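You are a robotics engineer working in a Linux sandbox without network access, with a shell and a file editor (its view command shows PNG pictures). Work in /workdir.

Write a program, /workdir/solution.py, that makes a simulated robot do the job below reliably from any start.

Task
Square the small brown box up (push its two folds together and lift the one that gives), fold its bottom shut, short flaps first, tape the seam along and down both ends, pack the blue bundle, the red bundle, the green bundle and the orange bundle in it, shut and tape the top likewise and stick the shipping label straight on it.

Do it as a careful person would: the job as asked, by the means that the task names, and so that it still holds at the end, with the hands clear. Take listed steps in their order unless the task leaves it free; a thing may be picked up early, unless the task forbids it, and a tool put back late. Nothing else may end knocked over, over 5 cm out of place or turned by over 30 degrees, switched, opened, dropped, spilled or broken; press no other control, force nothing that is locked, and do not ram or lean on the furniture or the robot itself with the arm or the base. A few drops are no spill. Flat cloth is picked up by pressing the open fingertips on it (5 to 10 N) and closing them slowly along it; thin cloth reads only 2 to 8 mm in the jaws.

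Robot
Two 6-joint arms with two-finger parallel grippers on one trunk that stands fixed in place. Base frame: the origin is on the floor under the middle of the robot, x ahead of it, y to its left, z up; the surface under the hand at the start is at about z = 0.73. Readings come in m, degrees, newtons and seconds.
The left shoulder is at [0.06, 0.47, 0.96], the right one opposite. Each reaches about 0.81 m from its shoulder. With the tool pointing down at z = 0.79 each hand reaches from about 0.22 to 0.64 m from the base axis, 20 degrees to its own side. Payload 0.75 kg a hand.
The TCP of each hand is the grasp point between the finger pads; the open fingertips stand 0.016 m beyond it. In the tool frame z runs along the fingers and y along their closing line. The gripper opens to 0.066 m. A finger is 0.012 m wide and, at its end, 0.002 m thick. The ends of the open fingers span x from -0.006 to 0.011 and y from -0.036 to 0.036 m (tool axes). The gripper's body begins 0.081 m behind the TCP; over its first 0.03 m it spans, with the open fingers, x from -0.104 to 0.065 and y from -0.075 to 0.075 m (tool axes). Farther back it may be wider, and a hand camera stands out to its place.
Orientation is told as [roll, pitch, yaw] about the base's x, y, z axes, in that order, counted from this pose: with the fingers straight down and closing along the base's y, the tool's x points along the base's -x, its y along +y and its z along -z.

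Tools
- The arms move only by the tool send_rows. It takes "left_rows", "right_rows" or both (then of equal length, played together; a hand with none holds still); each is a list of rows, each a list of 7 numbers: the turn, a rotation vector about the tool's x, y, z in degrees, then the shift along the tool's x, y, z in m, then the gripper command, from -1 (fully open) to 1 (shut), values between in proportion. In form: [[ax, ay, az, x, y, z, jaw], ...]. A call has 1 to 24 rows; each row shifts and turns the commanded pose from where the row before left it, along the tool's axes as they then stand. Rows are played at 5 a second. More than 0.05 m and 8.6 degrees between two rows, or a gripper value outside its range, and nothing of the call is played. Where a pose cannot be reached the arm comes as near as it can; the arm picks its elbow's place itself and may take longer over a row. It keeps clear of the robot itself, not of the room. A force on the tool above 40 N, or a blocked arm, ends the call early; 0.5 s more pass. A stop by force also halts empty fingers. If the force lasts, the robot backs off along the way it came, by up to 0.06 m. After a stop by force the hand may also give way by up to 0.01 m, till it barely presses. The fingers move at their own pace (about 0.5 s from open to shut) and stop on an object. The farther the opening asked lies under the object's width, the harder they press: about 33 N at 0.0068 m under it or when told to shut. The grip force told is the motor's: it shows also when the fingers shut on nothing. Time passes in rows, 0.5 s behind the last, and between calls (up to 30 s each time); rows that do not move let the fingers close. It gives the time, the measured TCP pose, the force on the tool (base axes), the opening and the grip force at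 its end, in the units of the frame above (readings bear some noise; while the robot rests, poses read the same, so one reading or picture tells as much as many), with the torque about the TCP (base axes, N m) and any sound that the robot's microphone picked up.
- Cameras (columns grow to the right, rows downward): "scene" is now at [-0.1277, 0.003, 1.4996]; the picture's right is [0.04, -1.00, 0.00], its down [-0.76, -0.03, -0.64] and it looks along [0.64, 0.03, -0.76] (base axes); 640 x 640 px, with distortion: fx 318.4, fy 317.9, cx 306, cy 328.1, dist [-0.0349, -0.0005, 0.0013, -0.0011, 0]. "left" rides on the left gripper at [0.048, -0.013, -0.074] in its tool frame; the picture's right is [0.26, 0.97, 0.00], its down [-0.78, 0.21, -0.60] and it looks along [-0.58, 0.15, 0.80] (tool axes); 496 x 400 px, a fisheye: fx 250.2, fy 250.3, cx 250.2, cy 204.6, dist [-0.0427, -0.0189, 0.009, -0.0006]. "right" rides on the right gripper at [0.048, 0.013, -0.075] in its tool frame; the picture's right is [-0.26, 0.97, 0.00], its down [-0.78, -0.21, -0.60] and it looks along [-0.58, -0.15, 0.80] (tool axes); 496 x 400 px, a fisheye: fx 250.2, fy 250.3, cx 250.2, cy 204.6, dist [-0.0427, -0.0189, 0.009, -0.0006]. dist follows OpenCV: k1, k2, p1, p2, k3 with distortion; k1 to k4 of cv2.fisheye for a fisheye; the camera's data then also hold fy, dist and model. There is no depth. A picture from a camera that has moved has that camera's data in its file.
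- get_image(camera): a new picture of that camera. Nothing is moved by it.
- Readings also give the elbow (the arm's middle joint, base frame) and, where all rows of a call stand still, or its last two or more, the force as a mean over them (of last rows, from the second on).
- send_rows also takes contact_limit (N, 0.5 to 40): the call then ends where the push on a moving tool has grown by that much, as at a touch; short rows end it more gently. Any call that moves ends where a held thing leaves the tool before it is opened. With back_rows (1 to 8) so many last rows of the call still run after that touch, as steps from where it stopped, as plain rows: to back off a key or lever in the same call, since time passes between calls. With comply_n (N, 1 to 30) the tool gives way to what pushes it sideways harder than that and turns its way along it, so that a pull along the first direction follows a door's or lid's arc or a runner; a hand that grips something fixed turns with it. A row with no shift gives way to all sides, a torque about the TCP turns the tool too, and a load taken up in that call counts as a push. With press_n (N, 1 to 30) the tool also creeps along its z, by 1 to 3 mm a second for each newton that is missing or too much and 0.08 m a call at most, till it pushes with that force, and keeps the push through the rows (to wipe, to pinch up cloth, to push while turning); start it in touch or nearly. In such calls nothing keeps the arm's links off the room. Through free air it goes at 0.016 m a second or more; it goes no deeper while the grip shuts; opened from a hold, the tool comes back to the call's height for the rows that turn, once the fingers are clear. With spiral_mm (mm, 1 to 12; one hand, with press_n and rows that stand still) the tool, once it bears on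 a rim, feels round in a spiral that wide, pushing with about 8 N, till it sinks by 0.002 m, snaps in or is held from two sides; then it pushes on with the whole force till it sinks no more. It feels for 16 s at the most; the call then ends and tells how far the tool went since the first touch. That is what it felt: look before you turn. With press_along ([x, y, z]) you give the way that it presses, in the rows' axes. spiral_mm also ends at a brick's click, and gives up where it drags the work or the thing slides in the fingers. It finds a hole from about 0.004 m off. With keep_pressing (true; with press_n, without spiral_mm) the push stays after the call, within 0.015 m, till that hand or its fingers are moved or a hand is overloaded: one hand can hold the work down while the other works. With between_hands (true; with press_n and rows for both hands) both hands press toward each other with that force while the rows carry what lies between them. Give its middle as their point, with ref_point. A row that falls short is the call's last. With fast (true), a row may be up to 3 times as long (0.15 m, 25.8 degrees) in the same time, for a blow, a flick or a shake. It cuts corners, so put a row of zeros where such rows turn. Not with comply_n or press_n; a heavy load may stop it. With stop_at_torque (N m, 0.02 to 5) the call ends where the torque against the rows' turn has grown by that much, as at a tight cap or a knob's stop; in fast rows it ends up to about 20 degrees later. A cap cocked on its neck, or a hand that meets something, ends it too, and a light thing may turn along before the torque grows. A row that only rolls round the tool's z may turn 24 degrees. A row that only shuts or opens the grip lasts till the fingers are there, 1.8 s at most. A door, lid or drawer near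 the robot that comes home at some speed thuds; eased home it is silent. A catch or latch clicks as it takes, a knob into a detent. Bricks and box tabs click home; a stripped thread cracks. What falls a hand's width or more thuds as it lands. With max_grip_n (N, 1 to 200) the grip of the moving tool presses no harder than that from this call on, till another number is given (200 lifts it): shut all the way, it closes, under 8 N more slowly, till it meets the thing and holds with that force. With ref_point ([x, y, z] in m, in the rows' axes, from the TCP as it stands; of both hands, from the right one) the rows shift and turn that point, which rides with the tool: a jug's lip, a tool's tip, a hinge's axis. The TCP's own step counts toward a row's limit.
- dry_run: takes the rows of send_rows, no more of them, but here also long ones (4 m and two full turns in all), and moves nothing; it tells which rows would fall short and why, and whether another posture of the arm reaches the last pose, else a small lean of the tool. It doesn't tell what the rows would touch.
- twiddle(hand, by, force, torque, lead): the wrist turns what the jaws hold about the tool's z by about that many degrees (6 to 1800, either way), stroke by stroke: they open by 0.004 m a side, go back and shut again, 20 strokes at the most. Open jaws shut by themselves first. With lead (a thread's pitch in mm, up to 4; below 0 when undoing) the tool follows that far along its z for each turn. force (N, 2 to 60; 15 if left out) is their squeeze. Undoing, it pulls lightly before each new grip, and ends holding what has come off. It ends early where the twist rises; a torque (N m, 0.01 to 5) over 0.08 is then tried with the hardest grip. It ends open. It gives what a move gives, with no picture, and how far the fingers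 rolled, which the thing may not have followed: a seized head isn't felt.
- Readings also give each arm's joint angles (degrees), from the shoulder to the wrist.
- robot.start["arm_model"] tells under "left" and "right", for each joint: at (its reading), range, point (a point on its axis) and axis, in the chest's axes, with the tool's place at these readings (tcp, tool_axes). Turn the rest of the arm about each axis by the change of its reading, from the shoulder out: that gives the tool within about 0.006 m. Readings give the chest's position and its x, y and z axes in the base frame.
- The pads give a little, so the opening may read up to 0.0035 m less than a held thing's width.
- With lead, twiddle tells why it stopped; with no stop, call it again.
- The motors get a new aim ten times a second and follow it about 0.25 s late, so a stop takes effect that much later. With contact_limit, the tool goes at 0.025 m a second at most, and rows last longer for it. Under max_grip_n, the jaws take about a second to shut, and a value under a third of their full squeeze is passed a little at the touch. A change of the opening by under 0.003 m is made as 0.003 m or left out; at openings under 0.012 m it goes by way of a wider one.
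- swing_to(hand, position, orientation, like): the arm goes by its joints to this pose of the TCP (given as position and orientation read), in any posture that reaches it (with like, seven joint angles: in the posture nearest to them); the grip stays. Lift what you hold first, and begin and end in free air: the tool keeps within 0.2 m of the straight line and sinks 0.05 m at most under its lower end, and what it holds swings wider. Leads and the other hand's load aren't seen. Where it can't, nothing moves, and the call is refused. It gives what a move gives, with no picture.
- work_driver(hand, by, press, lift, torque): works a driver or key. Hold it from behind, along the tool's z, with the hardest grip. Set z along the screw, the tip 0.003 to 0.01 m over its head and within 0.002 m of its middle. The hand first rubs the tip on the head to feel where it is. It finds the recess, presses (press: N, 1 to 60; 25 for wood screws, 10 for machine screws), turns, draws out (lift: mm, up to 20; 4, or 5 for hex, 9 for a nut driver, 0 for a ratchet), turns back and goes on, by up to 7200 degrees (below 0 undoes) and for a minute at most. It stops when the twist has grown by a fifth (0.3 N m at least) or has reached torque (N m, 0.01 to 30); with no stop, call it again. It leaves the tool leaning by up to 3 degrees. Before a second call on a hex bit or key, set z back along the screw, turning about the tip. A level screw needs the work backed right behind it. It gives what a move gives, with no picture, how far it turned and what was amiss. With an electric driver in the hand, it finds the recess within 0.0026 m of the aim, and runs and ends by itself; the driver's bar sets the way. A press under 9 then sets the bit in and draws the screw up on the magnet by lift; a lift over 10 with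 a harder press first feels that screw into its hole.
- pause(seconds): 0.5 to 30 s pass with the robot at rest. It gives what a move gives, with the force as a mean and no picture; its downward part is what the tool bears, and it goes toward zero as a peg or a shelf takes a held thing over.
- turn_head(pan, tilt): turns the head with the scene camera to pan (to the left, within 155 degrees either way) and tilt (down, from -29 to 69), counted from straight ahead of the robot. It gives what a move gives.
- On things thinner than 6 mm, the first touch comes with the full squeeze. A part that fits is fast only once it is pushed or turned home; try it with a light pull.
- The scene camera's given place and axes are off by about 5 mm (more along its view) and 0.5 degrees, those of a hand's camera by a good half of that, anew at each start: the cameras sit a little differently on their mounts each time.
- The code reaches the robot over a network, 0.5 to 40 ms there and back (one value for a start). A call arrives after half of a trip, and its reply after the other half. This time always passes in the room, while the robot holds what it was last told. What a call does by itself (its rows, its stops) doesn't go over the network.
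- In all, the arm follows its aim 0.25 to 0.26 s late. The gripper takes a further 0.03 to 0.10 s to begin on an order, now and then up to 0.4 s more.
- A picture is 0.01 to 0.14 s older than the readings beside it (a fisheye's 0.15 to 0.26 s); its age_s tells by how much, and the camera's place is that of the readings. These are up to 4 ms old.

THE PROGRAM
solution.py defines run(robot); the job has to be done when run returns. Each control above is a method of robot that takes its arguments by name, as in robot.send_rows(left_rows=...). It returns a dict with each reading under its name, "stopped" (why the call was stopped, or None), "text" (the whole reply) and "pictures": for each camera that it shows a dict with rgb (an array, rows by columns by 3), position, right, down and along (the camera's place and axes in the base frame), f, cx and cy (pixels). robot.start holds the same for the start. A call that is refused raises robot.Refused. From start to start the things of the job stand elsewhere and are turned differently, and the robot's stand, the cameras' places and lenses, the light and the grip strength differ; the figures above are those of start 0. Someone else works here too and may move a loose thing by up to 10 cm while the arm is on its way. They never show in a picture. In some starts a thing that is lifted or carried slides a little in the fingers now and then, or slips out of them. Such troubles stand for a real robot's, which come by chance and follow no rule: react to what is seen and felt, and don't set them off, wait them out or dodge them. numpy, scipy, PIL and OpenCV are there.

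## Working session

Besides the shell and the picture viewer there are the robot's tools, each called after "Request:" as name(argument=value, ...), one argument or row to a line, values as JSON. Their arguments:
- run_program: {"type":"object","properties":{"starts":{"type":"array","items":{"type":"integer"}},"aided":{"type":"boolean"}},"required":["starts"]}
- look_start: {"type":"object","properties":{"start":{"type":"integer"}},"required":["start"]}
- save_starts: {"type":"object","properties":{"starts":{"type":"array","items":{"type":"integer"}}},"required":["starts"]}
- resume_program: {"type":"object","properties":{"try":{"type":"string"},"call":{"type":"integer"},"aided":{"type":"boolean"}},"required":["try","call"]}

Start 0 reads:
time_s: 0.0
left_position: [0.4337, 0.3166, 1.0269]
left_orientation: [0.5, 1.1, -0.1]
left_contact_force: [-0.1, 0.1, 0.4]
left_wrist_torque: [0.04, 0.02, 0.0]
left_opening: 0.066
left_grasp_force: 0.1
left_joint angles: [22.3, 9.7, 0.0, 84.0, 0.0, 87.6, 22.1]
left_elbow: [0.161, 0.4292, 1.246]
right_position: [0.3475, -0.0507, 0.9915]
right_orientation: [-1.1, 0.9, 0.4]
right_contact_force: [0.0, 1.0, -0.6]
right_wrist_torque: [-0.01, -0.01, 0.0]
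right_opening: 0.066
right_grasp_force: 0.0
right_joint angles: [55.5, 33.0, 0.0, 54.6, 0.1, 93.7, 55.1]
right_elbow: [0.181, -0.2939, 1.1791]
chest position: [0.0001, -0.0002, 0.9599]
chest axes: [[1.0, 0.0004, 0.0], [-0.0004, 1.0, 0.0], [0.0, 0.0, 1.0]]
head pan, tilt: [2.2, 49.9]
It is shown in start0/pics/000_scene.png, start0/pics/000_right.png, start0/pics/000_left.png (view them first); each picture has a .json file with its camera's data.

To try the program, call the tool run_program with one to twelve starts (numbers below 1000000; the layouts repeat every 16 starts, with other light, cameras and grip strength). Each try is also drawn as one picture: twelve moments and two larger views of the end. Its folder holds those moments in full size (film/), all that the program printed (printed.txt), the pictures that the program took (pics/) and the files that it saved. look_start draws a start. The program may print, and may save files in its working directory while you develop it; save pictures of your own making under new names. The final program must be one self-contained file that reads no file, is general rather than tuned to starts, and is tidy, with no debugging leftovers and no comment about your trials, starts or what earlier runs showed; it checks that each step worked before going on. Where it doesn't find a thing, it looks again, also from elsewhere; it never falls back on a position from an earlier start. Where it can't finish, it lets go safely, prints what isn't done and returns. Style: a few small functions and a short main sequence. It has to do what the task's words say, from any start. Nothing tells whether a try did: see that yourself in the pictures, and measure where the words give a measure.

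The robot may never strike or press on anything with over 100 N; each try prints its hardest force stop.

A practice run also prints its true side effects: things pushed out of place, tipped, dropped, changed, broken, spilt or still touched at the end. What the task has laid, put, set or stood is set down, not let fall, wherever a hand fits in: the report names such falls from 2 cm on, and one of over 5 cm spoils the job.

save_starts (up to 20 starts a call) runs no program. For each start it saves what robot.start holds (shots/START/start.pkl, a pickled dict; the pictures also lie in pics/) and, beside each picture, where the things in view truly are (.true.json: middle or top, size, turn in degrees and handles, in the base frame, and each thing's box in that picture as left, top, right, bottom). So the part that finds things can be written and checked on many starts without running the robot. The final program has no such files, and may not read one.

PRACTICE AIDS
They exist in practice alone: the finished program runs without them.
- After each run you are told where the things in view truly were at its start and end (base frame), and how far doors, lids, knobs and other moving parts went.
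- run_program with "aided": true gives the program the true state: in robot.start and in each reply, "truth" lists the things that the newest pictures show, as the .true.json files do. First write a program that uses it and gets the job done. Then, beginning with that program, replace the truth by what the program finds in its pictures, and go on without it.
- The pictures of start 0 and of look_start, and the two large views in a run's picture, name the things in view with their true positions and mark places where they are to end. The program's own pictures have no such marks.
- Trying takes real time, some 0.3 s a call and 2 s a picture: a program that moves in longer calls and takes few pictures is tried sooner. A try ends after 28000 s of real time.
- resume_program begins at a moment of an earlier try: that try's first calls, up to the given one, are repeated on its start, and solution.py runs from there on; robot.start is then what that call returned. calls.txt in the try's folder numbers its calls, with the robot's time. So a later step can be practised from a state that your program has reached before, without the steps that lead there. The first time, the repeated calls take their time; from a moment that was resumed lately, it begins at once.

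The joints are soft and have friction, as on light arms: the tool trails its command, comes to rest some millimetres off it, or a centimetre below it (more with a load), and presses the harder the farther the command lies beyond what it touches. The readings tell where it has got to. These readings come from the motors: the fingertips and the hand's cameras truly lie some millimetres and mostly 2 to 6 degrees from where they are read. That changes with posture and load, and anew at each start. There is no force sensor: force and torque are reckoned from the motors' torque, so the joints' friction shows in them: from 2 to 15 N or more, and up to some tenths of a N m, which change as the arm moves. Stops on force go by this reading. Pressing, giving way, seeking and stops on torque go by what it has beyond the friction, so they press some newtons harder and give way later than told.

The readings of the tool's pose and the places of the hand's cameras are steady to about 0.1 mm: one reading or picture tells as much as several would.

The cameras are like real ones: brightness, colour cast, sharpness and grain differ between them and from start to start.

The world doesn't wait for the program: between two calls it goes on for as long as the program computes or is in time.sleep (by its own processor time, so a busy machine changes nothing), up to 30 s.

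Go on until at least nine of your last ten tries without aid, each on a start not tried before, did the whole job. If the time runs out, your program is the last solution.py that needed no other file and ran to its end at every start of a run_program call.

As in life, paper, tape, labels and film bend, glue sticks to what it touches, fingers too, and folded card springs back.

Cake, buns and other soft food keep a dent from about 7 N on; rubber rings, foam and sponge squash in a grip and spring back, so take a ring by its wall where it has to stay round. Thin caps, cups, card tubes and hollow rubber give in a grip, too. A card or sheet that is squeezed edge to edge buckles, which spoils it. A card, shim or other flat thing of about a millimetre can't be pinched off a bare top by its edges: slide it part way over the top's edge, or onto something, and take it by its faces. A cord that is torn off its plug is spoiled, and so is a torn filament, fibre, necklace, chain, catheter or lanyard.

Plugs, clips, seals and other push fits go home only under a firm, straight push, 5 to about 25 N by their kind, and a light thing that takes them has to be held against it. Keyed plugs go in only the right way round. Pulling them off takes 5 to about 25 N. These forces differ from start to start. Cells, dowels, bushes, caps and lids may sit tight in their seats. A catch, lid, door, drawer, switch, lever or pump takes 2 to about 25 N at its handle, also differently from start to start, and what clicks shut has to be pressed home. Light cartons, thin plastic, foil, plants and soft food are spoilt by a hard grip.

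```bash
cd /workdir; ls -laR . | head -50; nproc; free -g; python3 -c "import numpy, scipy, cv2, PIL; print(numpy.__version__, scipy.__version__, cv2.__version__, PIL.__version__)"; python3 --version; cat start0/pics/*.json
```

```text
.:
total 16
drwxr-xr-x  4 agent agent 4096 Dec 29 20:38 .
drwxr-xr-x 22 root  root  4096 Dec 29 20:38 ..
drwxr-xr-x  2 agent agent 4096 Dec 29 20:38 pics
drwxr-xr-x  3 agent agent 4096 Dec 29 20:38 start0

./pics:
total 8
drwxr-xr-x 2 agent agent 4096 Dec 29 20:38 .
drwxr-xr-x 4 agent agent 4096 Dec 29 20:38 ..

./start0:
total 12
drwxr-xr-x 3 agent agent 4096 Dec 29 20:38 .
drwxr-xr-x 4 agent agent 4096 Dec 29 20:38 ..
drwxr-xr-x 2 agent agent 4096 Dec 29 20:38 pics

./start0/pics:
total 1096
drwxr-xr-x 2 agent agent   4096 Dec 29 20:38 .
drwxr-xr-x 3 agent agent   4096 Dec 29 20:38 ..
-rw-r--r-- 1 agent agent    275 Jan  1  1970 000_left.json
-rw-r--r-- 1 agent agent 273916 Jan  1  1970 000_left.png
-rw-r--r-- 1 agent agent    277 Jan  1  1970 000_right.json
-rw-r--r-- 1 agent agent 276483 Jan  1  1970 000_right.png
-rw-r--r-- 1 agent agent    278 Jan  1  1970 000_scene.json
-rw-r--r-- 1 agent agent 547993 Jan  1  1970 000_scene.png
2
               total        used        free      shared  buff/cache   available
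Mem:               3           0           3           0           0           3
Swap:              0           0           0
2.3.5 1.16.1 4.12.0 12.3.0
Python 3.13.15
{"position": [0.3879, 0.3045, 1.1018], "right": [-0.2528, 0.9674, 0.0132], "down": [0.7881, 0.1979, 0.5829], "along": [0.5613, 0.1577, -0.8124], "f": 250.2, "cx": 250.2, "cy": 204.6, "fy": 250.3, "dist": [-0.0427, -0.0189, 0.009, -0.0006], "model": "fisheye", "age_s": 0.229}{"position": [0.3005, -0.0365, 1.0674], "right": [0.2498, 0.9681, -0.0222], "down": [0.7861, -0.1893, 0.5884], "along": [0.5654, -0.1644, -0.8083], "f": 250.2, "cx": 250.2, "cy": 204.6, "fy": 250.3, "dist": [-0.0427, -0.0189, 0.009, -0.0006], "model": "fisheye", "age_s": 0.19}{"position": [-0.1277, 0.003, 1.4996], "right": [0.0395, -0.9992, 0.0], "down": [-0.7638, -0.0302, -0.6448], "along": [0.6443, 0.0254, -0.7644], "f": 318.4, "cx": 306.0, "cy": 328.1, "fy": 317.9, "dist": [-0.0349, -0.0005, 0.0013, -0.0011, 0], "model": "radial", "age_s": 0.027}
```

View /workdir/start0/pics/000_scene.png

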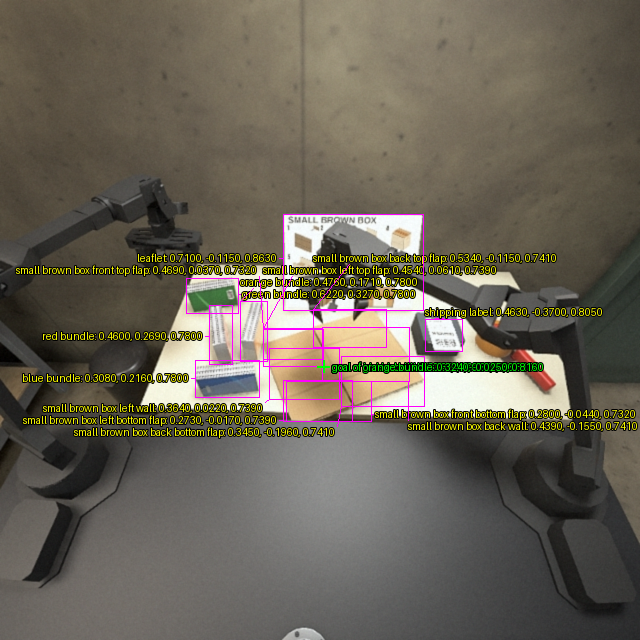

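View /workdir/start0/pics/000_right.png

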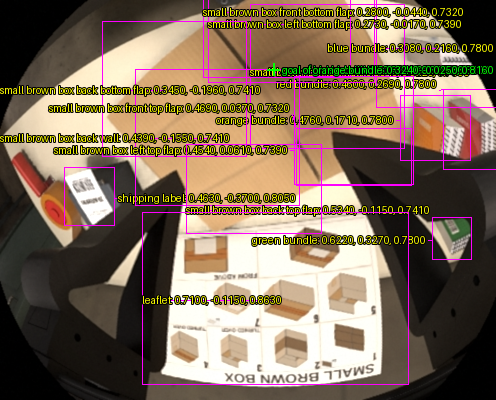

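View /workdir/start0/pics/000_left.png

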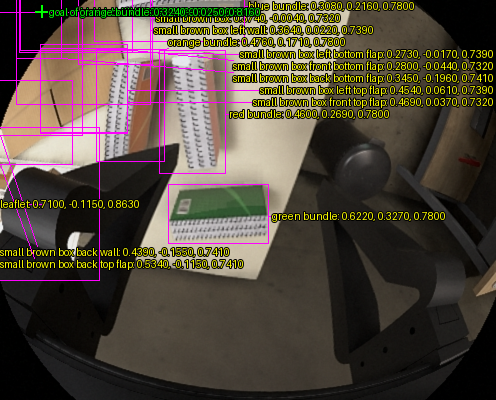

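Request:
save_starts(
  starts=[0,1,2,3,4,5,6,7,8,9,10,11,12,13,14,15],
)

```text
shots/0: start.pkl, pics/000_scene.true.json, pics/000_right.true.json, pics/000_left.true.json
shots/1: start.pkl, pics/000_scene.true.json, pics/000_right.true.json, pics/000_left.true.json
shots/2: start.pkl, pics/000_scene.true.json, pics/000_right.true.json, pics/000_left.true.json
shots/3: start.pkl, pics/000_scene.true.json, pics/000_right.true.json, pics/000_left.true.json
shots/4: start.pkl, pics/000_scene.true.json, pics/000_right.true.json, pics/000_left.true.json
shots/5: start.pkl, pics/000_scene.true.json, pics/000_right.true.json, pics/000_left.true.json
shots/6: start.pkl, pics/000_scene.true.json, pics/000_right.true.json, pics/000_left.true.json
shots/7: start.pkl, pics/000_scene.true.json, pics/000_right.true.json, pics/000_left.true.json
shots/8: start.pkl, pics/000_scene.true.json, pics/000_right.true.json, pics/000_left.true.json
shots/9: start.pkl, pics/000_scene.true.json, pics/000_right.true.json, pics/000_left.true.json
shots/10: start.pkl, pics/000_scene.true.json, pics/000_right.true.json, pics/000_left.true.json
shots/11: start.pkl, pics/000_scene.true.json, pics/000_right.true.json, pics/000_left.true.json
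shots/12: start.pkl, pics/000_scene.true.json, pics/000_right.true.json, pics/000_left.true.json
shots/13: start.pkl, pics/000_scene.true.json, pics/000_right.true.json, pics/000_left.true.json
shots/14: start.pkl, pics/000_scene.true.json, pics/000_right.true.json, pics/000_left.true.json
shots/15: start.pkl, pics/000_scene.true.json, pics/000_right.true.json, pics/000_left.true.json
```

```bash
cd /workdir; ls -R shots/0; cat shots/0/pics/000_scene.true.json; python3 -c "
import pickle
d=pickle.load(open('shots/0/start.pkl','rb'))
for k,v in d.items():
    if k=='pictures':
        for c,p in v.items(): print(c,{a:(b if a!='rgb' else b.shape) for a,b in p.items()})
    else: print(k,repr(v))
"
```

```text
shots/0:
pics
start.pkl

shots/0/pics:
000_left.json
000_left.png
000_left.true.json
000_right.json
000_right.png
000_right.true.json
000_scene.json
000_scene.png
000_scene.true.json
{"time_s": 0.0, "things": [{"name": "small brown box", "centre": [0.374, -0.004, 0.732], "size": [0.22, 0.121, 0.004], "yaw": -67.0, "tilt": 0, "foot_top_z": [0.73, 0.733]}, {"name": "blue bundle", "centre": [0.308, 0.216, 0.78], "size": [0.147, 0.037, 0.1], "yaw": -81.0, "tilt": 0, "foot_top_z": [0.73, 0.83], "box": [195, 360, 259, 397]}, {"name": "small brown box inside", "top": [0.324, -0.025, 0.816], "size": [0.208, 0.153], "yaw": -67.0}, {"name": "red bundle", "centre": [0.46, 0.269, 0.78], "size": [0.147, 0.037, 0.1], "yaw": 17.0, "tilt": 0, "foot_top_z": [0.73, 0.83], "box": [209, 305, 232, 364]}, {"name": "green bundle", "centre": [0.622, 0.327, 0.78], "size": [0.147, 0.037, 0.1], "yaw": 106.0, "tilt": 0, "foot_top_z": [0.73, 0.83], "box": [186, 278, 238, 313]}, {"name": "orange bundle", "centre": [0.476, 0.171, 0.78], "size": [0.147, 0.037, 0.1], "yaw": -3.0, "tilt": 0, "foot_top_z":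 [0.73, 0.83], "box": [240, 301, 267, 361]}, {"name": "shipping label", "centre": [0.463, -0.37, 0.805], "size": [0.076, 0.114, 0.0], "yaw": -90.0, "tilt": 0, "foot_top_z": [0.804, 0.806], "box": [425, 319, 462, 351]}, {"name": "small brown box left wall", "centre": [0.364, 0.022, 0.739], "moves": "turns", "axis": [-0.92, -0.39, 0.0], "pivot": [0.396, -0.054, 0.74], "now": 2.0, "shut_open": [90.0, 0.0], "box": [269, 348, 339, 399]}, {"name": "small brown box left bottom flap", "centre": [0.273, -0.017, 0.739], "handles": [[0.252, -0.055, 0.739]], "moves": "turns", "axis": [0.39, -0.92, 0.03], "pivot": [0.311, 0.0, 0.739], "now": 0.0, "shut_open": [90.0, 0.0], "box": [283, 380, 352, 421]}, {"name": "small brown box front bottom flap", "centre": [0.28, -0.044, 0.732], "handles": [[0.235, -0.024, 0.732]], "moves": "turns", "axis": [-0.39, 0.92, 0.0], "pivot": [0.319, -0.027, 0.732], "now": 0.0, "shut_open": [90.0, 0.0], "box": [286, 381, 371, 421]}, {"name": "small brown box back wall", "centre": [0.439, -0.155, 0.741], "moves": "turns", "axis": [-0.92, -0.39, 0.0], "pivot": [0.483, -0.256, 0.739], "now": 178.0, "shut_open": [90.0, 0.0], "box": [322, 327, 409, 381]}, {"name": "small brown box back bottom flap", "centre": [0.345, -0.196, 0.741], "handles": [[0.328, -0.241, 0.741]], "moves": "turns", "axis": [0.39, -0.92, 0.0], "pivot": [0.384, -0.179, 0.741], "now": 0.0, "shut_open": [90.0, 0.0], "box": [341, 356, 424, 406]}, {"name": "small brown box left top flap", "centre": [0.454, 0.061, 0.739], "handles": [[0.485, 0.074, 0.739]], "moves": "turns", "axis": [-0.39, 0.92, -0.03], "pivot": [0.416, 0.044, 0.739], "now": 0.0, "shut_open": [90.0, 0.0], "box": [263, 328, 322, 366]}, {"name": "small brown box front top flap", "centre": [0.469, 0.037, 0.732], "handles": [[0.5, 0.05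, 0.732]], "moves": "turns", "axis": [0.39, -0.92, 0.0], "pivot": [0.43, 0.02, 0.732], "now": 0.0, "shut_open": [90.0, 0.0], "box": [263, 329, 323, 359]}, {"name": "small brown box back top flap", "centre": [0.534, -0.115, 0.741], "handles": [[0.564, -0.102, 0.741]], "moves": "turns", "axis": [-0.39, 0.92, 0.0], "pivot": [0.495, -0.131, 0.741], "now": 0.0, "shut_open": [90.0, 0.0], "box": [313, 309, 386, 347]}, {"name": "leaflet", "centre": [0.71, -0.115, 0.863], "size": [0.42, 0.193, 0.265], "yaw": -88.0, "tilt": 0, "foot_top_z": [0.73, 0.995], "box": [283, 214, 423, 310]}]}stopped None
text 'time_s: 0.0\nleft_position: [0.4337, 0.3166, 1.0269]\nleft_orientation: [0.5, 1.1, -0.1]\nleft_contact_force: [-0.1, 0.1, 0.4]\nleft_wrist_torque: [0.04, 0.02, 0.0]\nleft_opening: 0.066\nleft_grasp_force: 0.1\nleft_joint angles: [22.3, 9.7, 0.0, 84.0, 0.0, 87.6, 22.1]\nleft_elbow: [0.161, 0.4292, 1.246]\nright_position: [0.3475, -0.0507, 0.9915]\nright_orientation: [-1.1, 0.9, 0.4]\nright_contact_force: [0.0, 1.0, -0.6]\nright_wrist_torque: [-0.01, -0.01, 0.0]\nright_opening: 0.066\nright_grasp_force: 0.0\nright_joint angles: [55.5, 33.0, 0.0, 54.6, 0.1, 93.7, 55.1]\nright_elbow: [0.181, -0.2939, 1.1791]\nchest position: [0.0001, -0.0002, 0.9599]\nchest axes: [[1.0, 0.0004, 0.0], [-0.0004, 1.0, 0.0], [0.0, 0.0, 1.0]]\nhead pan, tilt: [2.2, 49.9]'
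time_s 0.0
left_position [0.4337, 0.3166, 1.0269]
left_orientation [0.5, 1.1, -0.1]
left_contact_force [-0.1, 0.1, 0.4]
left_wrist_torque [0.04, 0.02, 0.0]
left_opening 0.066
left_grasp_force 0.1
left_joint angles [22.3, 9.7, 0.0, 84.0, 0.0, 87.6, 22.1]
left_elbow [0.161, 0.4292, 1.246]
right_position [0.3475, -0.0507, 0.9915]
right_orientation [-1.1, 0.9, 0.4]
right_contact_force [0.0, 1.0, -0.6]
right_wrist_torque [-0.01, -0.01, 0.0]
right_opening 0.066
right_grasp_force 0.0
right_joint angles [55.5, 33.0, 0.0, 54.6, 0.1, 93.7, 55.1]
right_elbow [0.181, -0.2939, 1.1791]
chest position [0.0001, -0.0002, 0.9599]
chest axes [[1.0, 0.0004, 0.0], [-0.0004, 1.0, 0.0], [0.0, 0.0, 1.0]]
head pan, tilt [2.2, 49.9]
scene {'position': array([-0.1277,  0.003 ,  1.4996]), 'right': array([ 0.0395, -0.9992,  0.    ]), 'down': array([-0.7638, -0.0302, -0.6448]), 'along': array([ 0.6443,  0.0254, -0.7644]), 'f': 318.4, 'cx': 306.0, 'cy': 328.1, 'fy': 317.9, 'dist': array([-0.0349, -0.0005,  0.0013, -0.0011,  0.    ]), 'model': 'radial', 'age_s': 0.027, 'rgb': (640, 640, 3)}
right {'position': array([ 0.3005, -0.0365,  1.0674]), 'right': array([ 0.2498,  0.9681, -0.0222]), 'down': array([ 0.7861, -0.1893,  0.5884]), 'along': array([ 0.5654, -0.1644, -0.8083]), 'f': 250.2, 'cx': 250.2, 'cy': 204.6, 'fy': 250.3, 'dist': array([-0.0427, -0.0189,  0.009 , -0.0006]), 'model': 'fisheye', 'age_s': 0.19, 'rgb': (400, 496, 3)}
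left {'position': array([0.3879, 0.3045, 1.1018]), 'right': array([-0.2528,  0.9674,  0.0132]), 'down': array([0.7881, 0.1979, 0.5829]), 'along': array([ 0.5613,  0.1577, -0.8124]), 'f': 250.2, 'cx': 250.2, 'cy': 204.6, 'fy': 250.3, 'dist': array([-0.0427, -0.0189,  0.009 , -0.0006]), 'model': 'fisheye', 'age_s': 0.229, 'rgb': (400, 496, 3)}
arm_model {'left': {'at': [22.32, 9.68, 0.0, 83.99, -0.01, 87.59, 22.14], 'range': [[-175.0, 175.0], [-104.0, 70.0], [0.0, 0.0], [2.0, 178.0], [-175.0, 175.0], [-105.0, 126.0], [-175.0, 175.0]], 'point': [[0.06, 0.47, -0.048], [0.06, 0.47, 0.0], [0.06, 0.47, 0.0], [0.161, 0.4285, 0.2857], [0.3456, 0.3527, 0.2729], [0.4379, 0.3148, 0.2665], [0.4358, 0.3157, 0.1618]], 'axis': [[0.0, 0.0, -1.0], [0.3798, 0.9251, 0.0], [0.0, 0.0, 0.0], [0.3798, 0.9251, 0.0], [-0.9232, 0.379, 0.064], [0.3798, 0.9251, 0.0001], [0.0202, -0.0085, 0.9998]], 'slides': [False, False, False, False, False, False, False], 'tcp': [0.434, 0.3165, 0.0668], 'tool_axes': [[-0.9998, 0.0023, 0.0195], [0.0024, 1.0, 0.0084], [-0.0195, 0.0085, -0.9998]]}, 'right': {'at': [55.54, 33.04, 0.0, 54.65, 0.13, 93.72, 55.09], 'range': [[-175.0, 175.0], [-104.0, 70.0], [0.0, 0.0], [2.0, 178.0], [-175.0, 175.0], [-105.0, 126.0], [-175.0, 175.0]], 'point': [[0.06, -0.47, -0.0481], [0.06, -0.47, 0.0], [0.06, -0.47, 0.0], [0.1808, -0.294, 0.219], [0.2939, -0.1292, 0.2271], [0.3504, -0.0468, 0.2312], [0.3488, -0.0488, 0.1265]], 'axis': [[0.0, 0.0, 1.0], [-0.8245, 0.5658, 0.0], [0.0, 0.0, 0.0], [-0.8245, 0.5658, 0.0], [0.5654, 0.8238, 0.0404], [-0.8246, 0.5658, 0.0022], [-0.0156, -0.0189, -0.9997]], 'slides': [False, False, False, False, False, False, False], 'tcp': [0.3474, -0.0506, 0.0315], 'tool_axes': [[-0.9999, -0.007, 0.015], [-0.0072, 0.9998, -0.0188], [-0.0148, -0.0189, -0.9997]]}}
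```

```bash
cd /workdir; python3 -c "
from PIL import Image
W=Image.new('RGB',(4*480,4*300))
for s in range(16):
    im=Image.open(f'shots/{s}/pics/000_scene.png').crop((90,170,570,470))
    W.paste(im,((s%4)*480,(s//4)*300))
W.save('/tmp/all.png')
im=Image.open('shots/0/pics/000_scene.png').crop((130,190,590,450)).resize((1380,780),Image.LANCZOS); im.save('/tmp/a.png')
im=Image.open('shots/0/pics/000_right.png').rotate(180).resize((1240,1000),Image.LANCZOS); im.save('/tmp/b.png')
"
python3 -c "
import json
for s in range(16):
    seen={}
    for c in ['scene','left','right']:
        for t in json.load(open(f'/workdir/shots/{s}/pics/000_{c}.true.json'))['things']: seen[t['name']]=t
    print('---',s)
    for n,t in seen.items():
        if 'moves' in t: continue
        print('  ',n,t.get('centre',t.get('top')),t['size'],t['yaw'],t.get('foot_top_z'))
"
```

```text
--- 0
   small brown box [0.374, -0.004, 0.732] [0.22, 0.121, 0.004] -67.0 [0.73, 0.733]
   blue bundle [0.308, 0.216, 0.78] [0.147, 0.037, 0.1] -81.0 [0.73, 0.83]
   small brown box inside [0.324, -0.025, 0.816] [0.208, 0.153] -67.0 None
   red bundle [0.46, 0.269, 0.78] [0.147, 0.037, 0.1] 17.0 [0.73, 0.83]
   green bundle [0.622, 0.327, 0.78] [0.147, 0.037, 0.1] 106.0 [0.73, 0.83]
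   orange bundle [0.476, 0.171, 0.78] [0.147, 0.037, 0.1] -3.0 [0.73, 0.83]
   shipping label [0.463, -0.37, 0.805] [0.076, 0.114, 0.0] -90.0 [0.804, 0.806]
   leaflet [0.71, -0.115, 0.863] [0.42, 0.193, 0.265] -88.0 [0.73, 0.995]
--- 1
   small brown box [0.446, 0.023, 0.732] [0.22, 0.121, 0.004] -90.0 [0.73, 0.733]
   blue bundle [0.309, 0.308, 0.78] [0.147, 0.037, 0.1] 121.0 [0.73, 0.83]
   small brown box inside [0.391, 0.023, 0.816] [0.208, 0.153] -90.0 None
   red bundle [0.416, 0.26, 0.78] [0.147, 0.037, 0.1] -91.0 [0.73, 0.83]
   green bundle [0.501, 0.26, 0.78] [0.147, 0.037, 0.1] -89.0 [0.73, 0.83]
   orange bundle [0.61, 0.306, 0.78] [0.147, 0.037, 0.1] 31.0 [0.73, 0.83]
   shipping label [0.521, -0.34, 0.805] [0.076, 0.114, 0.0] -90.0 [0.804, 0.806]
   label feeder [0.547, -0.34, 0.767] [0.12, 0.118, 0.075] -90.0 [0.73, 0.805]
--- 2
   small brown box [0.446, 0.022, 0.732] [0.22, 0.121, 0.004] -90.0 [0.73, 0.733]
   blue bundle [0.331, 0.26, 0.78] [0.147, 0.037, 0.1] -88.0 [0.73, 0.83]
   small brown box inside [0.391, 0.022, 0.816] [0.208, 0.153] -90.0 None
   red bundle [0.433, 0.305, 0.78] [0.147, 0.037, 0.1] 116.0 [0.73, 0.83]
   green bundle [0.531, 0.269, 0.78] [0.147, 0.037, 0.1] -101.0 [0.73, 0.83]
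   orange bundle [0.657, 0.312, 0.78] [0.147, 0.037, 0.1] -161.0 [0.73, 0.83]
   shipping label [0.521, -0.34, 0.805] [0.076, 0.114, 0.0] -90.0 [0.804, 0.806]
   label feeder [0.547, -0.34, 0.767] [0.12, 0.118, 0.075] -90.0 [0.73, 0.805]
--- 3
   small brown box [0.446, 0.072, 0.732] [0.22, 0.121, 0.004] -90.0 [0.73, 0.733]
   blue bundle [0.28, 0.12, 0.78] [0.147, 0.037, 0.1] 89.0 [0.73, 0.83]
   small brown box inside [0.391, 0.072, 0.816] [0.208, 0.153] -90.0 None
   red bundle [0.352, 0.299, 0.78] [0.147, 0.037, 0.1] -39.0 [0.73, 0.83]
   green bundle [0.505, 0.282, 0.78] [0.147, 0.037, 0.1] -95.0 [0.73, 0.83]
   orange bundle [0.636, 0.353, 0.78] [0.147, 0.037, 0.1] -141.0 [0.73, 0.83]
   shipping label [0.391, -0.267, 0.805] [0.076, 0.114, 0.0] -105.0 [0.804, 0.806]
   label feeder [0.416, -0.274, 0.767] [0.12, 0.118, 0.075] -105.0 [0.73, 0.805]
--- 4
   small brown box [0.422, 0.032, 0.732] [0.22, 0.121, 0.004] -90.0 [0.73, 0.733]
   blue bundle [0.298, 0.221, 0.78] [0.147, 0.037, 0.1] -96.0 [0.73, 0.83]
   small brown box inside [0.368, 0.032, 0.816] [0.208, 0.153] -90.0 None
   red bundle [0.424, 0.239, 0.78] [0.147, 0.037, 0.1] 94.0 [0.73, 0.83]
   green bundle [0.554, 0.274, 0.78] [0.147, 0.037, 0.1] 75.0 [0.73, 0.83]
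   orange bundle [0.662, 0.271, 0.78] [0.147, 0.037, 0.1] 96.0 [0.73, 0.83]
   shipping label [0.48, -0.323, 0.805] [0.076, 0.114, 0.0] -99.0 [0.804, 0.806]
--- 5
   small brown box [0.446, 0.072, 0.732] [0.22, 0.121, 0.004] -90.0 [0.73, 0.733]
   blue bundle [0.3, 0.284, 0.78] [0.147, 0.037, 0.1] -77.0 [0.73, 0.83]
   small brown box inside [0.391, 0.072, 0.816] [0.208, 0.153] -90.0 None
   red bundle [0.401, 0.361, 0.78] [0.147, 0.037, 0.1] 96.0 [0.73, 0.83]
   green bundle [0.498, 0.233, 0.78] [0.147, 0.037, 0.1] -14.0 [0.73, 0.83]
   orange bundle [0.663, 0.321, 0.78] [0.147, 0.037, 0.1] 45.0 [0.73, 0.83]
   shipping label [0.49, -0.265, 0.805] [0.076, 0.114, 0.0] -93.0 [0.804, 0.806]
   label feeder [0.516, -0.267, 0.767] [0.12, 0.118, 0.075] -93.0 [0.73, 0.805]
--- 6
   blue bundle [0.312, 0.346, 0.78] [0.147, 0.037, 0.1] 113.0 [0.73, 0.83]
   small brown box inside [0.391, 0.073, 0.816] [0.208, 0.153] -90.0 None
   red bundle [0.409, 0.339, 0.78] [0.147, 0.037, 0.1] 91.0 [0.73, 0.83]
   green bundle [0.501, 0.31, 0.78] [0.147, 0.037, 0.1] -89.0 [0.73, 0.83]
   orange bundle [0.611, 0.317, 0.78] [0.147, 0.037, 0.1] -138.0 [0.73, 0.83]
   shipping label [0.521, -0.29, 0.805] [0.076, 0.114, 0.0] -90.0 [0.804, 0.806]
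   label feeder [0.547, -0.29, 0.767] [0.12, 0.118, 0.075] -90.0 [0.73, 0.805]
   leaflet [0.735, -0.01, 0.863] [0.42, 0.193, 0.265] -90.0 [0.73, 0.995]
--- 7
   small brown box [0.473, 0.027, 0.732] [0.22, 0.121, 0.004] -91.0 [0.73, 0.733]
   blue bundle [0.309, 0.264, 0.78] [0.147, 0.037, 0.1] 77.0 [0.73, 0.83]
   small brown box inside [0.419, 0.028, 0.816] [0.208, 0.153] -91.0 None
   red bundle [0.408, 0.236, 0.78] [0.147, 0.037, 0.1] -106.0 [0.73, 0.83]
   green bundle [0.508, 0.23, 0.78] [0.147, 0.037, 0.1] -98.0 [0.73, 0.83]
   orange bundle [0.7, 0.248, 0.78] [0.147, 0.037, 0.1] 48.0 [0.73, 0.83]
   shipping label [0.487, -0.315, 0.805] [0.076, 0.114, 0.0] -98.0 [0.804, 0.806]
--- 8
   small brown box [0.404, -0.047, 0.732] [0.22, 0.121, 0.004] -72.0 [0.73, 0.733]
   blue bundle [0.312, 0.208, 0.78] [0.147, 0.037, 0.1] 91.0 [0.73, 0.83]
   small brown box inside [0.352, -0.064, 0.816] [0.208, 0.153] -72.0 None
   red bundle [0.423, 0.192, 0.78] [0.147, 0.037, 0.1] -90.0 [0.73, 0.83]
   green bundle [0.524, 0.172, 0.78] [0.147, 0.037, 0.1] -96.0 [0.73, 0.83]
   orange bundle [0.64, 0.235, 0.78] [0.147, 0.037, 0.1] 87.0 [0.73, 0.83]
   shipping label [0.529, -0.364, 0.805] [0.076, 0.114, 0.0] -98.0 [0.804, 0.806]
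--- 9
   blue bundle [0.337, 0.186, 0.78] [0.147, 0.037, 0.1] 83.0 [0.73, 0.83]
   small brown box inside [0.391, -0.028, 0.816] [0.208, 0.153] -90.0 None
   red bundle [0.347, 0.302, 0.78] [0.147, 0.037, 0.1] 174.0 [0.73, 0.83]
   green bundle [0.429, 0.176, 0.78] [0.147, 0.037, 0.1] -106.0 [0.73, 0.83]
   orange bundle [0.631, 0.198, 0.78] [0.147, 0.037, 0.1] -156.0 [0.73, 0.83]
   shipping label [0.521, -0.39, 0.805] [0.076, 0.114, 0.0] -90.0 [0.804, 0.806]
   label feeder [0.547, -0.39, 0.767] [0.12, 0.118, 0.075] -90.0 [0.73, 0.805]
   leaflet [0.735, -0.11, 0.863] [0.42, 0.193, 0.265] -90.0 [0.73, 0.995]
--- 10
   blue bundle [0.375, 0.277, 0.78] [0.147, 0.037, 0.1] -120.0 [0.73, 0.83]
   small brown box inside [0.4, -0.02, 0.816] [0.208, 0.153] -89.0 None
   red bundle [0.466, 0.21, 0.78] [0.147, 0.037, 0.1] -91.0 [0.73, 0.83]
   green bundle [0.533, 0.315, 0.78] [0.147, 0.037, 0.1] -88.0 [0.73, 0.83]
   orange bundle [0.688, 0.216, 0.78] [0.147, 0.037, 0.1] 59.0 [0.73, 0.83]
   shipping label [0.546, -0.38, 0.805] [0.076, 0.114, 0.0] -83.0 [0.804, 0.806]
   label feeder [0.571, -0.377, 0.767] [0.12, 0.118, 0.075] -83.0 [0.73, 0.805]
--- 11
   blue bundle [0.311, 0.423, 0.78] [0.147, 0.037, 0.1] 71.0 [0.73, 0.83]
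   small brown box inside [0.395, 0.153, 0.816] [0.208, 0.153] -91.0 None
   red bundle [0.414, 0.355, 0.78] [0.147, 0.037, 0.1] -113.0 [0.73, 0.83]
   green bundle [0.507, 0.4, 0.78] [0.147, 0.037, 0.1] -96.0 [0.73, 0.83]
   orange bundle [0.643, 0.45, 0.78] [0.147, 0.037, 0.1] 106.0 [0.73, 0.83]
   shipping label [0.534, -0.215, 0.805] [0.076, 0.114, 0.0] -87.0 [0.804, 0.806]
   label feeder [0.56, -0.214, 0.767] [0.12, 0.118, 0.075] -87.0 [0.73, 0.805]
--- 12
   blue bundle [0.369, 0.331, 0.78] [0.147, 0.037, 0.1] -88.0 [0.73, 0.83]
   small brown box inside [0.389, 0.087, 0.816] [0.208, 0.153] -93.0 None
   red bundle [0.458, 0.299, 0.78] [0.147, 0.037, 0.1] -104.0 [0.73, 0.83]
   green bundle [0.555, 0.268, 0.78] [0.147, 0.037, 0.1] -91.0 [0.73, 0.83]
   orange bundle [0.671, 0.257, 0.78] [0.147, 0.037, 0.1] 6.0 [0.73, 0.83]
   shipping label [0.529, -0.334, 0.805] [0.076, 0.114, 0.0] -71.0 [0.804, 0.806]
--- 13
   small brown box [0.421, 0.039, 0.732] [0.22, 0.121, 0.004] -93.0 [0.73, 0.733]
   blue bundle [0.3, 0.257, 0.78] [0.147, 0.037, 0.1] 78.0 [0.73, 0.83]
   small brown box inside [0.367, 0.042, 0.816] [0.208, 0.153] -93.0 None
   red bundle [0.426, 0.38, 0.78] [0.147, 0.037, 0.1] 131.0 [0.73, 0.83]
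   green bundle [0.549, 0.225, 0.78] [0.147, 0.037, 0.1] -98.0 [0.73, 0.83]
   orange bundle [0.698, 0.304, 0.78] [0.147, 0.037, 0.1] -91.0 [0.73, 0.83]
   shipping label [0.49, -0.317, 0.805] [0.076, 0.114, 0.0] -101.0 [0.804, 0.806]
--- 14
   blue bundle [0.309, 0.219, 0.78] [0.147, 0.037, 0.1] 73.0 [0.73, 0.83]
   small brown box inside [0.377, -0.039, 0.816] [0.208, 0.153] -88.0 None
   red bundle [0.416, 0.21, 0.78] [0.147, 0.037, 0.1] -91.0 [0.73, 0.83]
   green bundle [0.534, 0.187, 0.78] [0.147, 0.037, 0.1] -72.0 [0.73, 0.83]
   orange bundle [0.612, 0.282, 0.78] [0.147, 0.037, 0.1] -87.0 [0.73, 0.83]
   shipping label [0.521, -0.39, 0.805] [0.076, 0.114, 0.0] -90.0 [0.804, 0.806]
   leaflet [0.735, -0.11, 0.863] [0.42, 0.193, 0.265] -90.0 [0.73, 0.995]
   label feeder [0.547, -0.39, 0.767] [0.12, 0.118, 0.075] -90.0 [0.73, 0.805]
--- 15
   small brown box [0.446, 0.022, 0.732] [0.22, 0.121, 0.004] -90.0 [0.73, 0.733]
   blue bundle [0.291, 0.351, 0.78] [0.147, 0.037, 0.1] -101.0 [0.73, 0.83]
   small brown box inside [0.391, 0.022, 0.816] [0.208, 0.153] -90.0 None
   red bundle [0.411, 0.281, 0.78] [0.147, 0.037, 0.1] -86.0 [0.73, 0.83]
   green bundle [0.484, 0.33, 0.78] [0.147, 0.037, 0.1] -79.0 [0.73, 0.83]
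   orange bundle [0.586, 0.354, 0.78] [0.147, 0.037, 0.1] 112.0 [0.73, 0.83]
   shipping label [0.521, -0.34, 0.805] [0.076, 0.114, 0.0] -90.0 [0.804, 0.806]
   leaflet [0.735, -0.06, 0.863] [0.42, 0.193, 0.265] -90.0 [0.73, 0.995]
```

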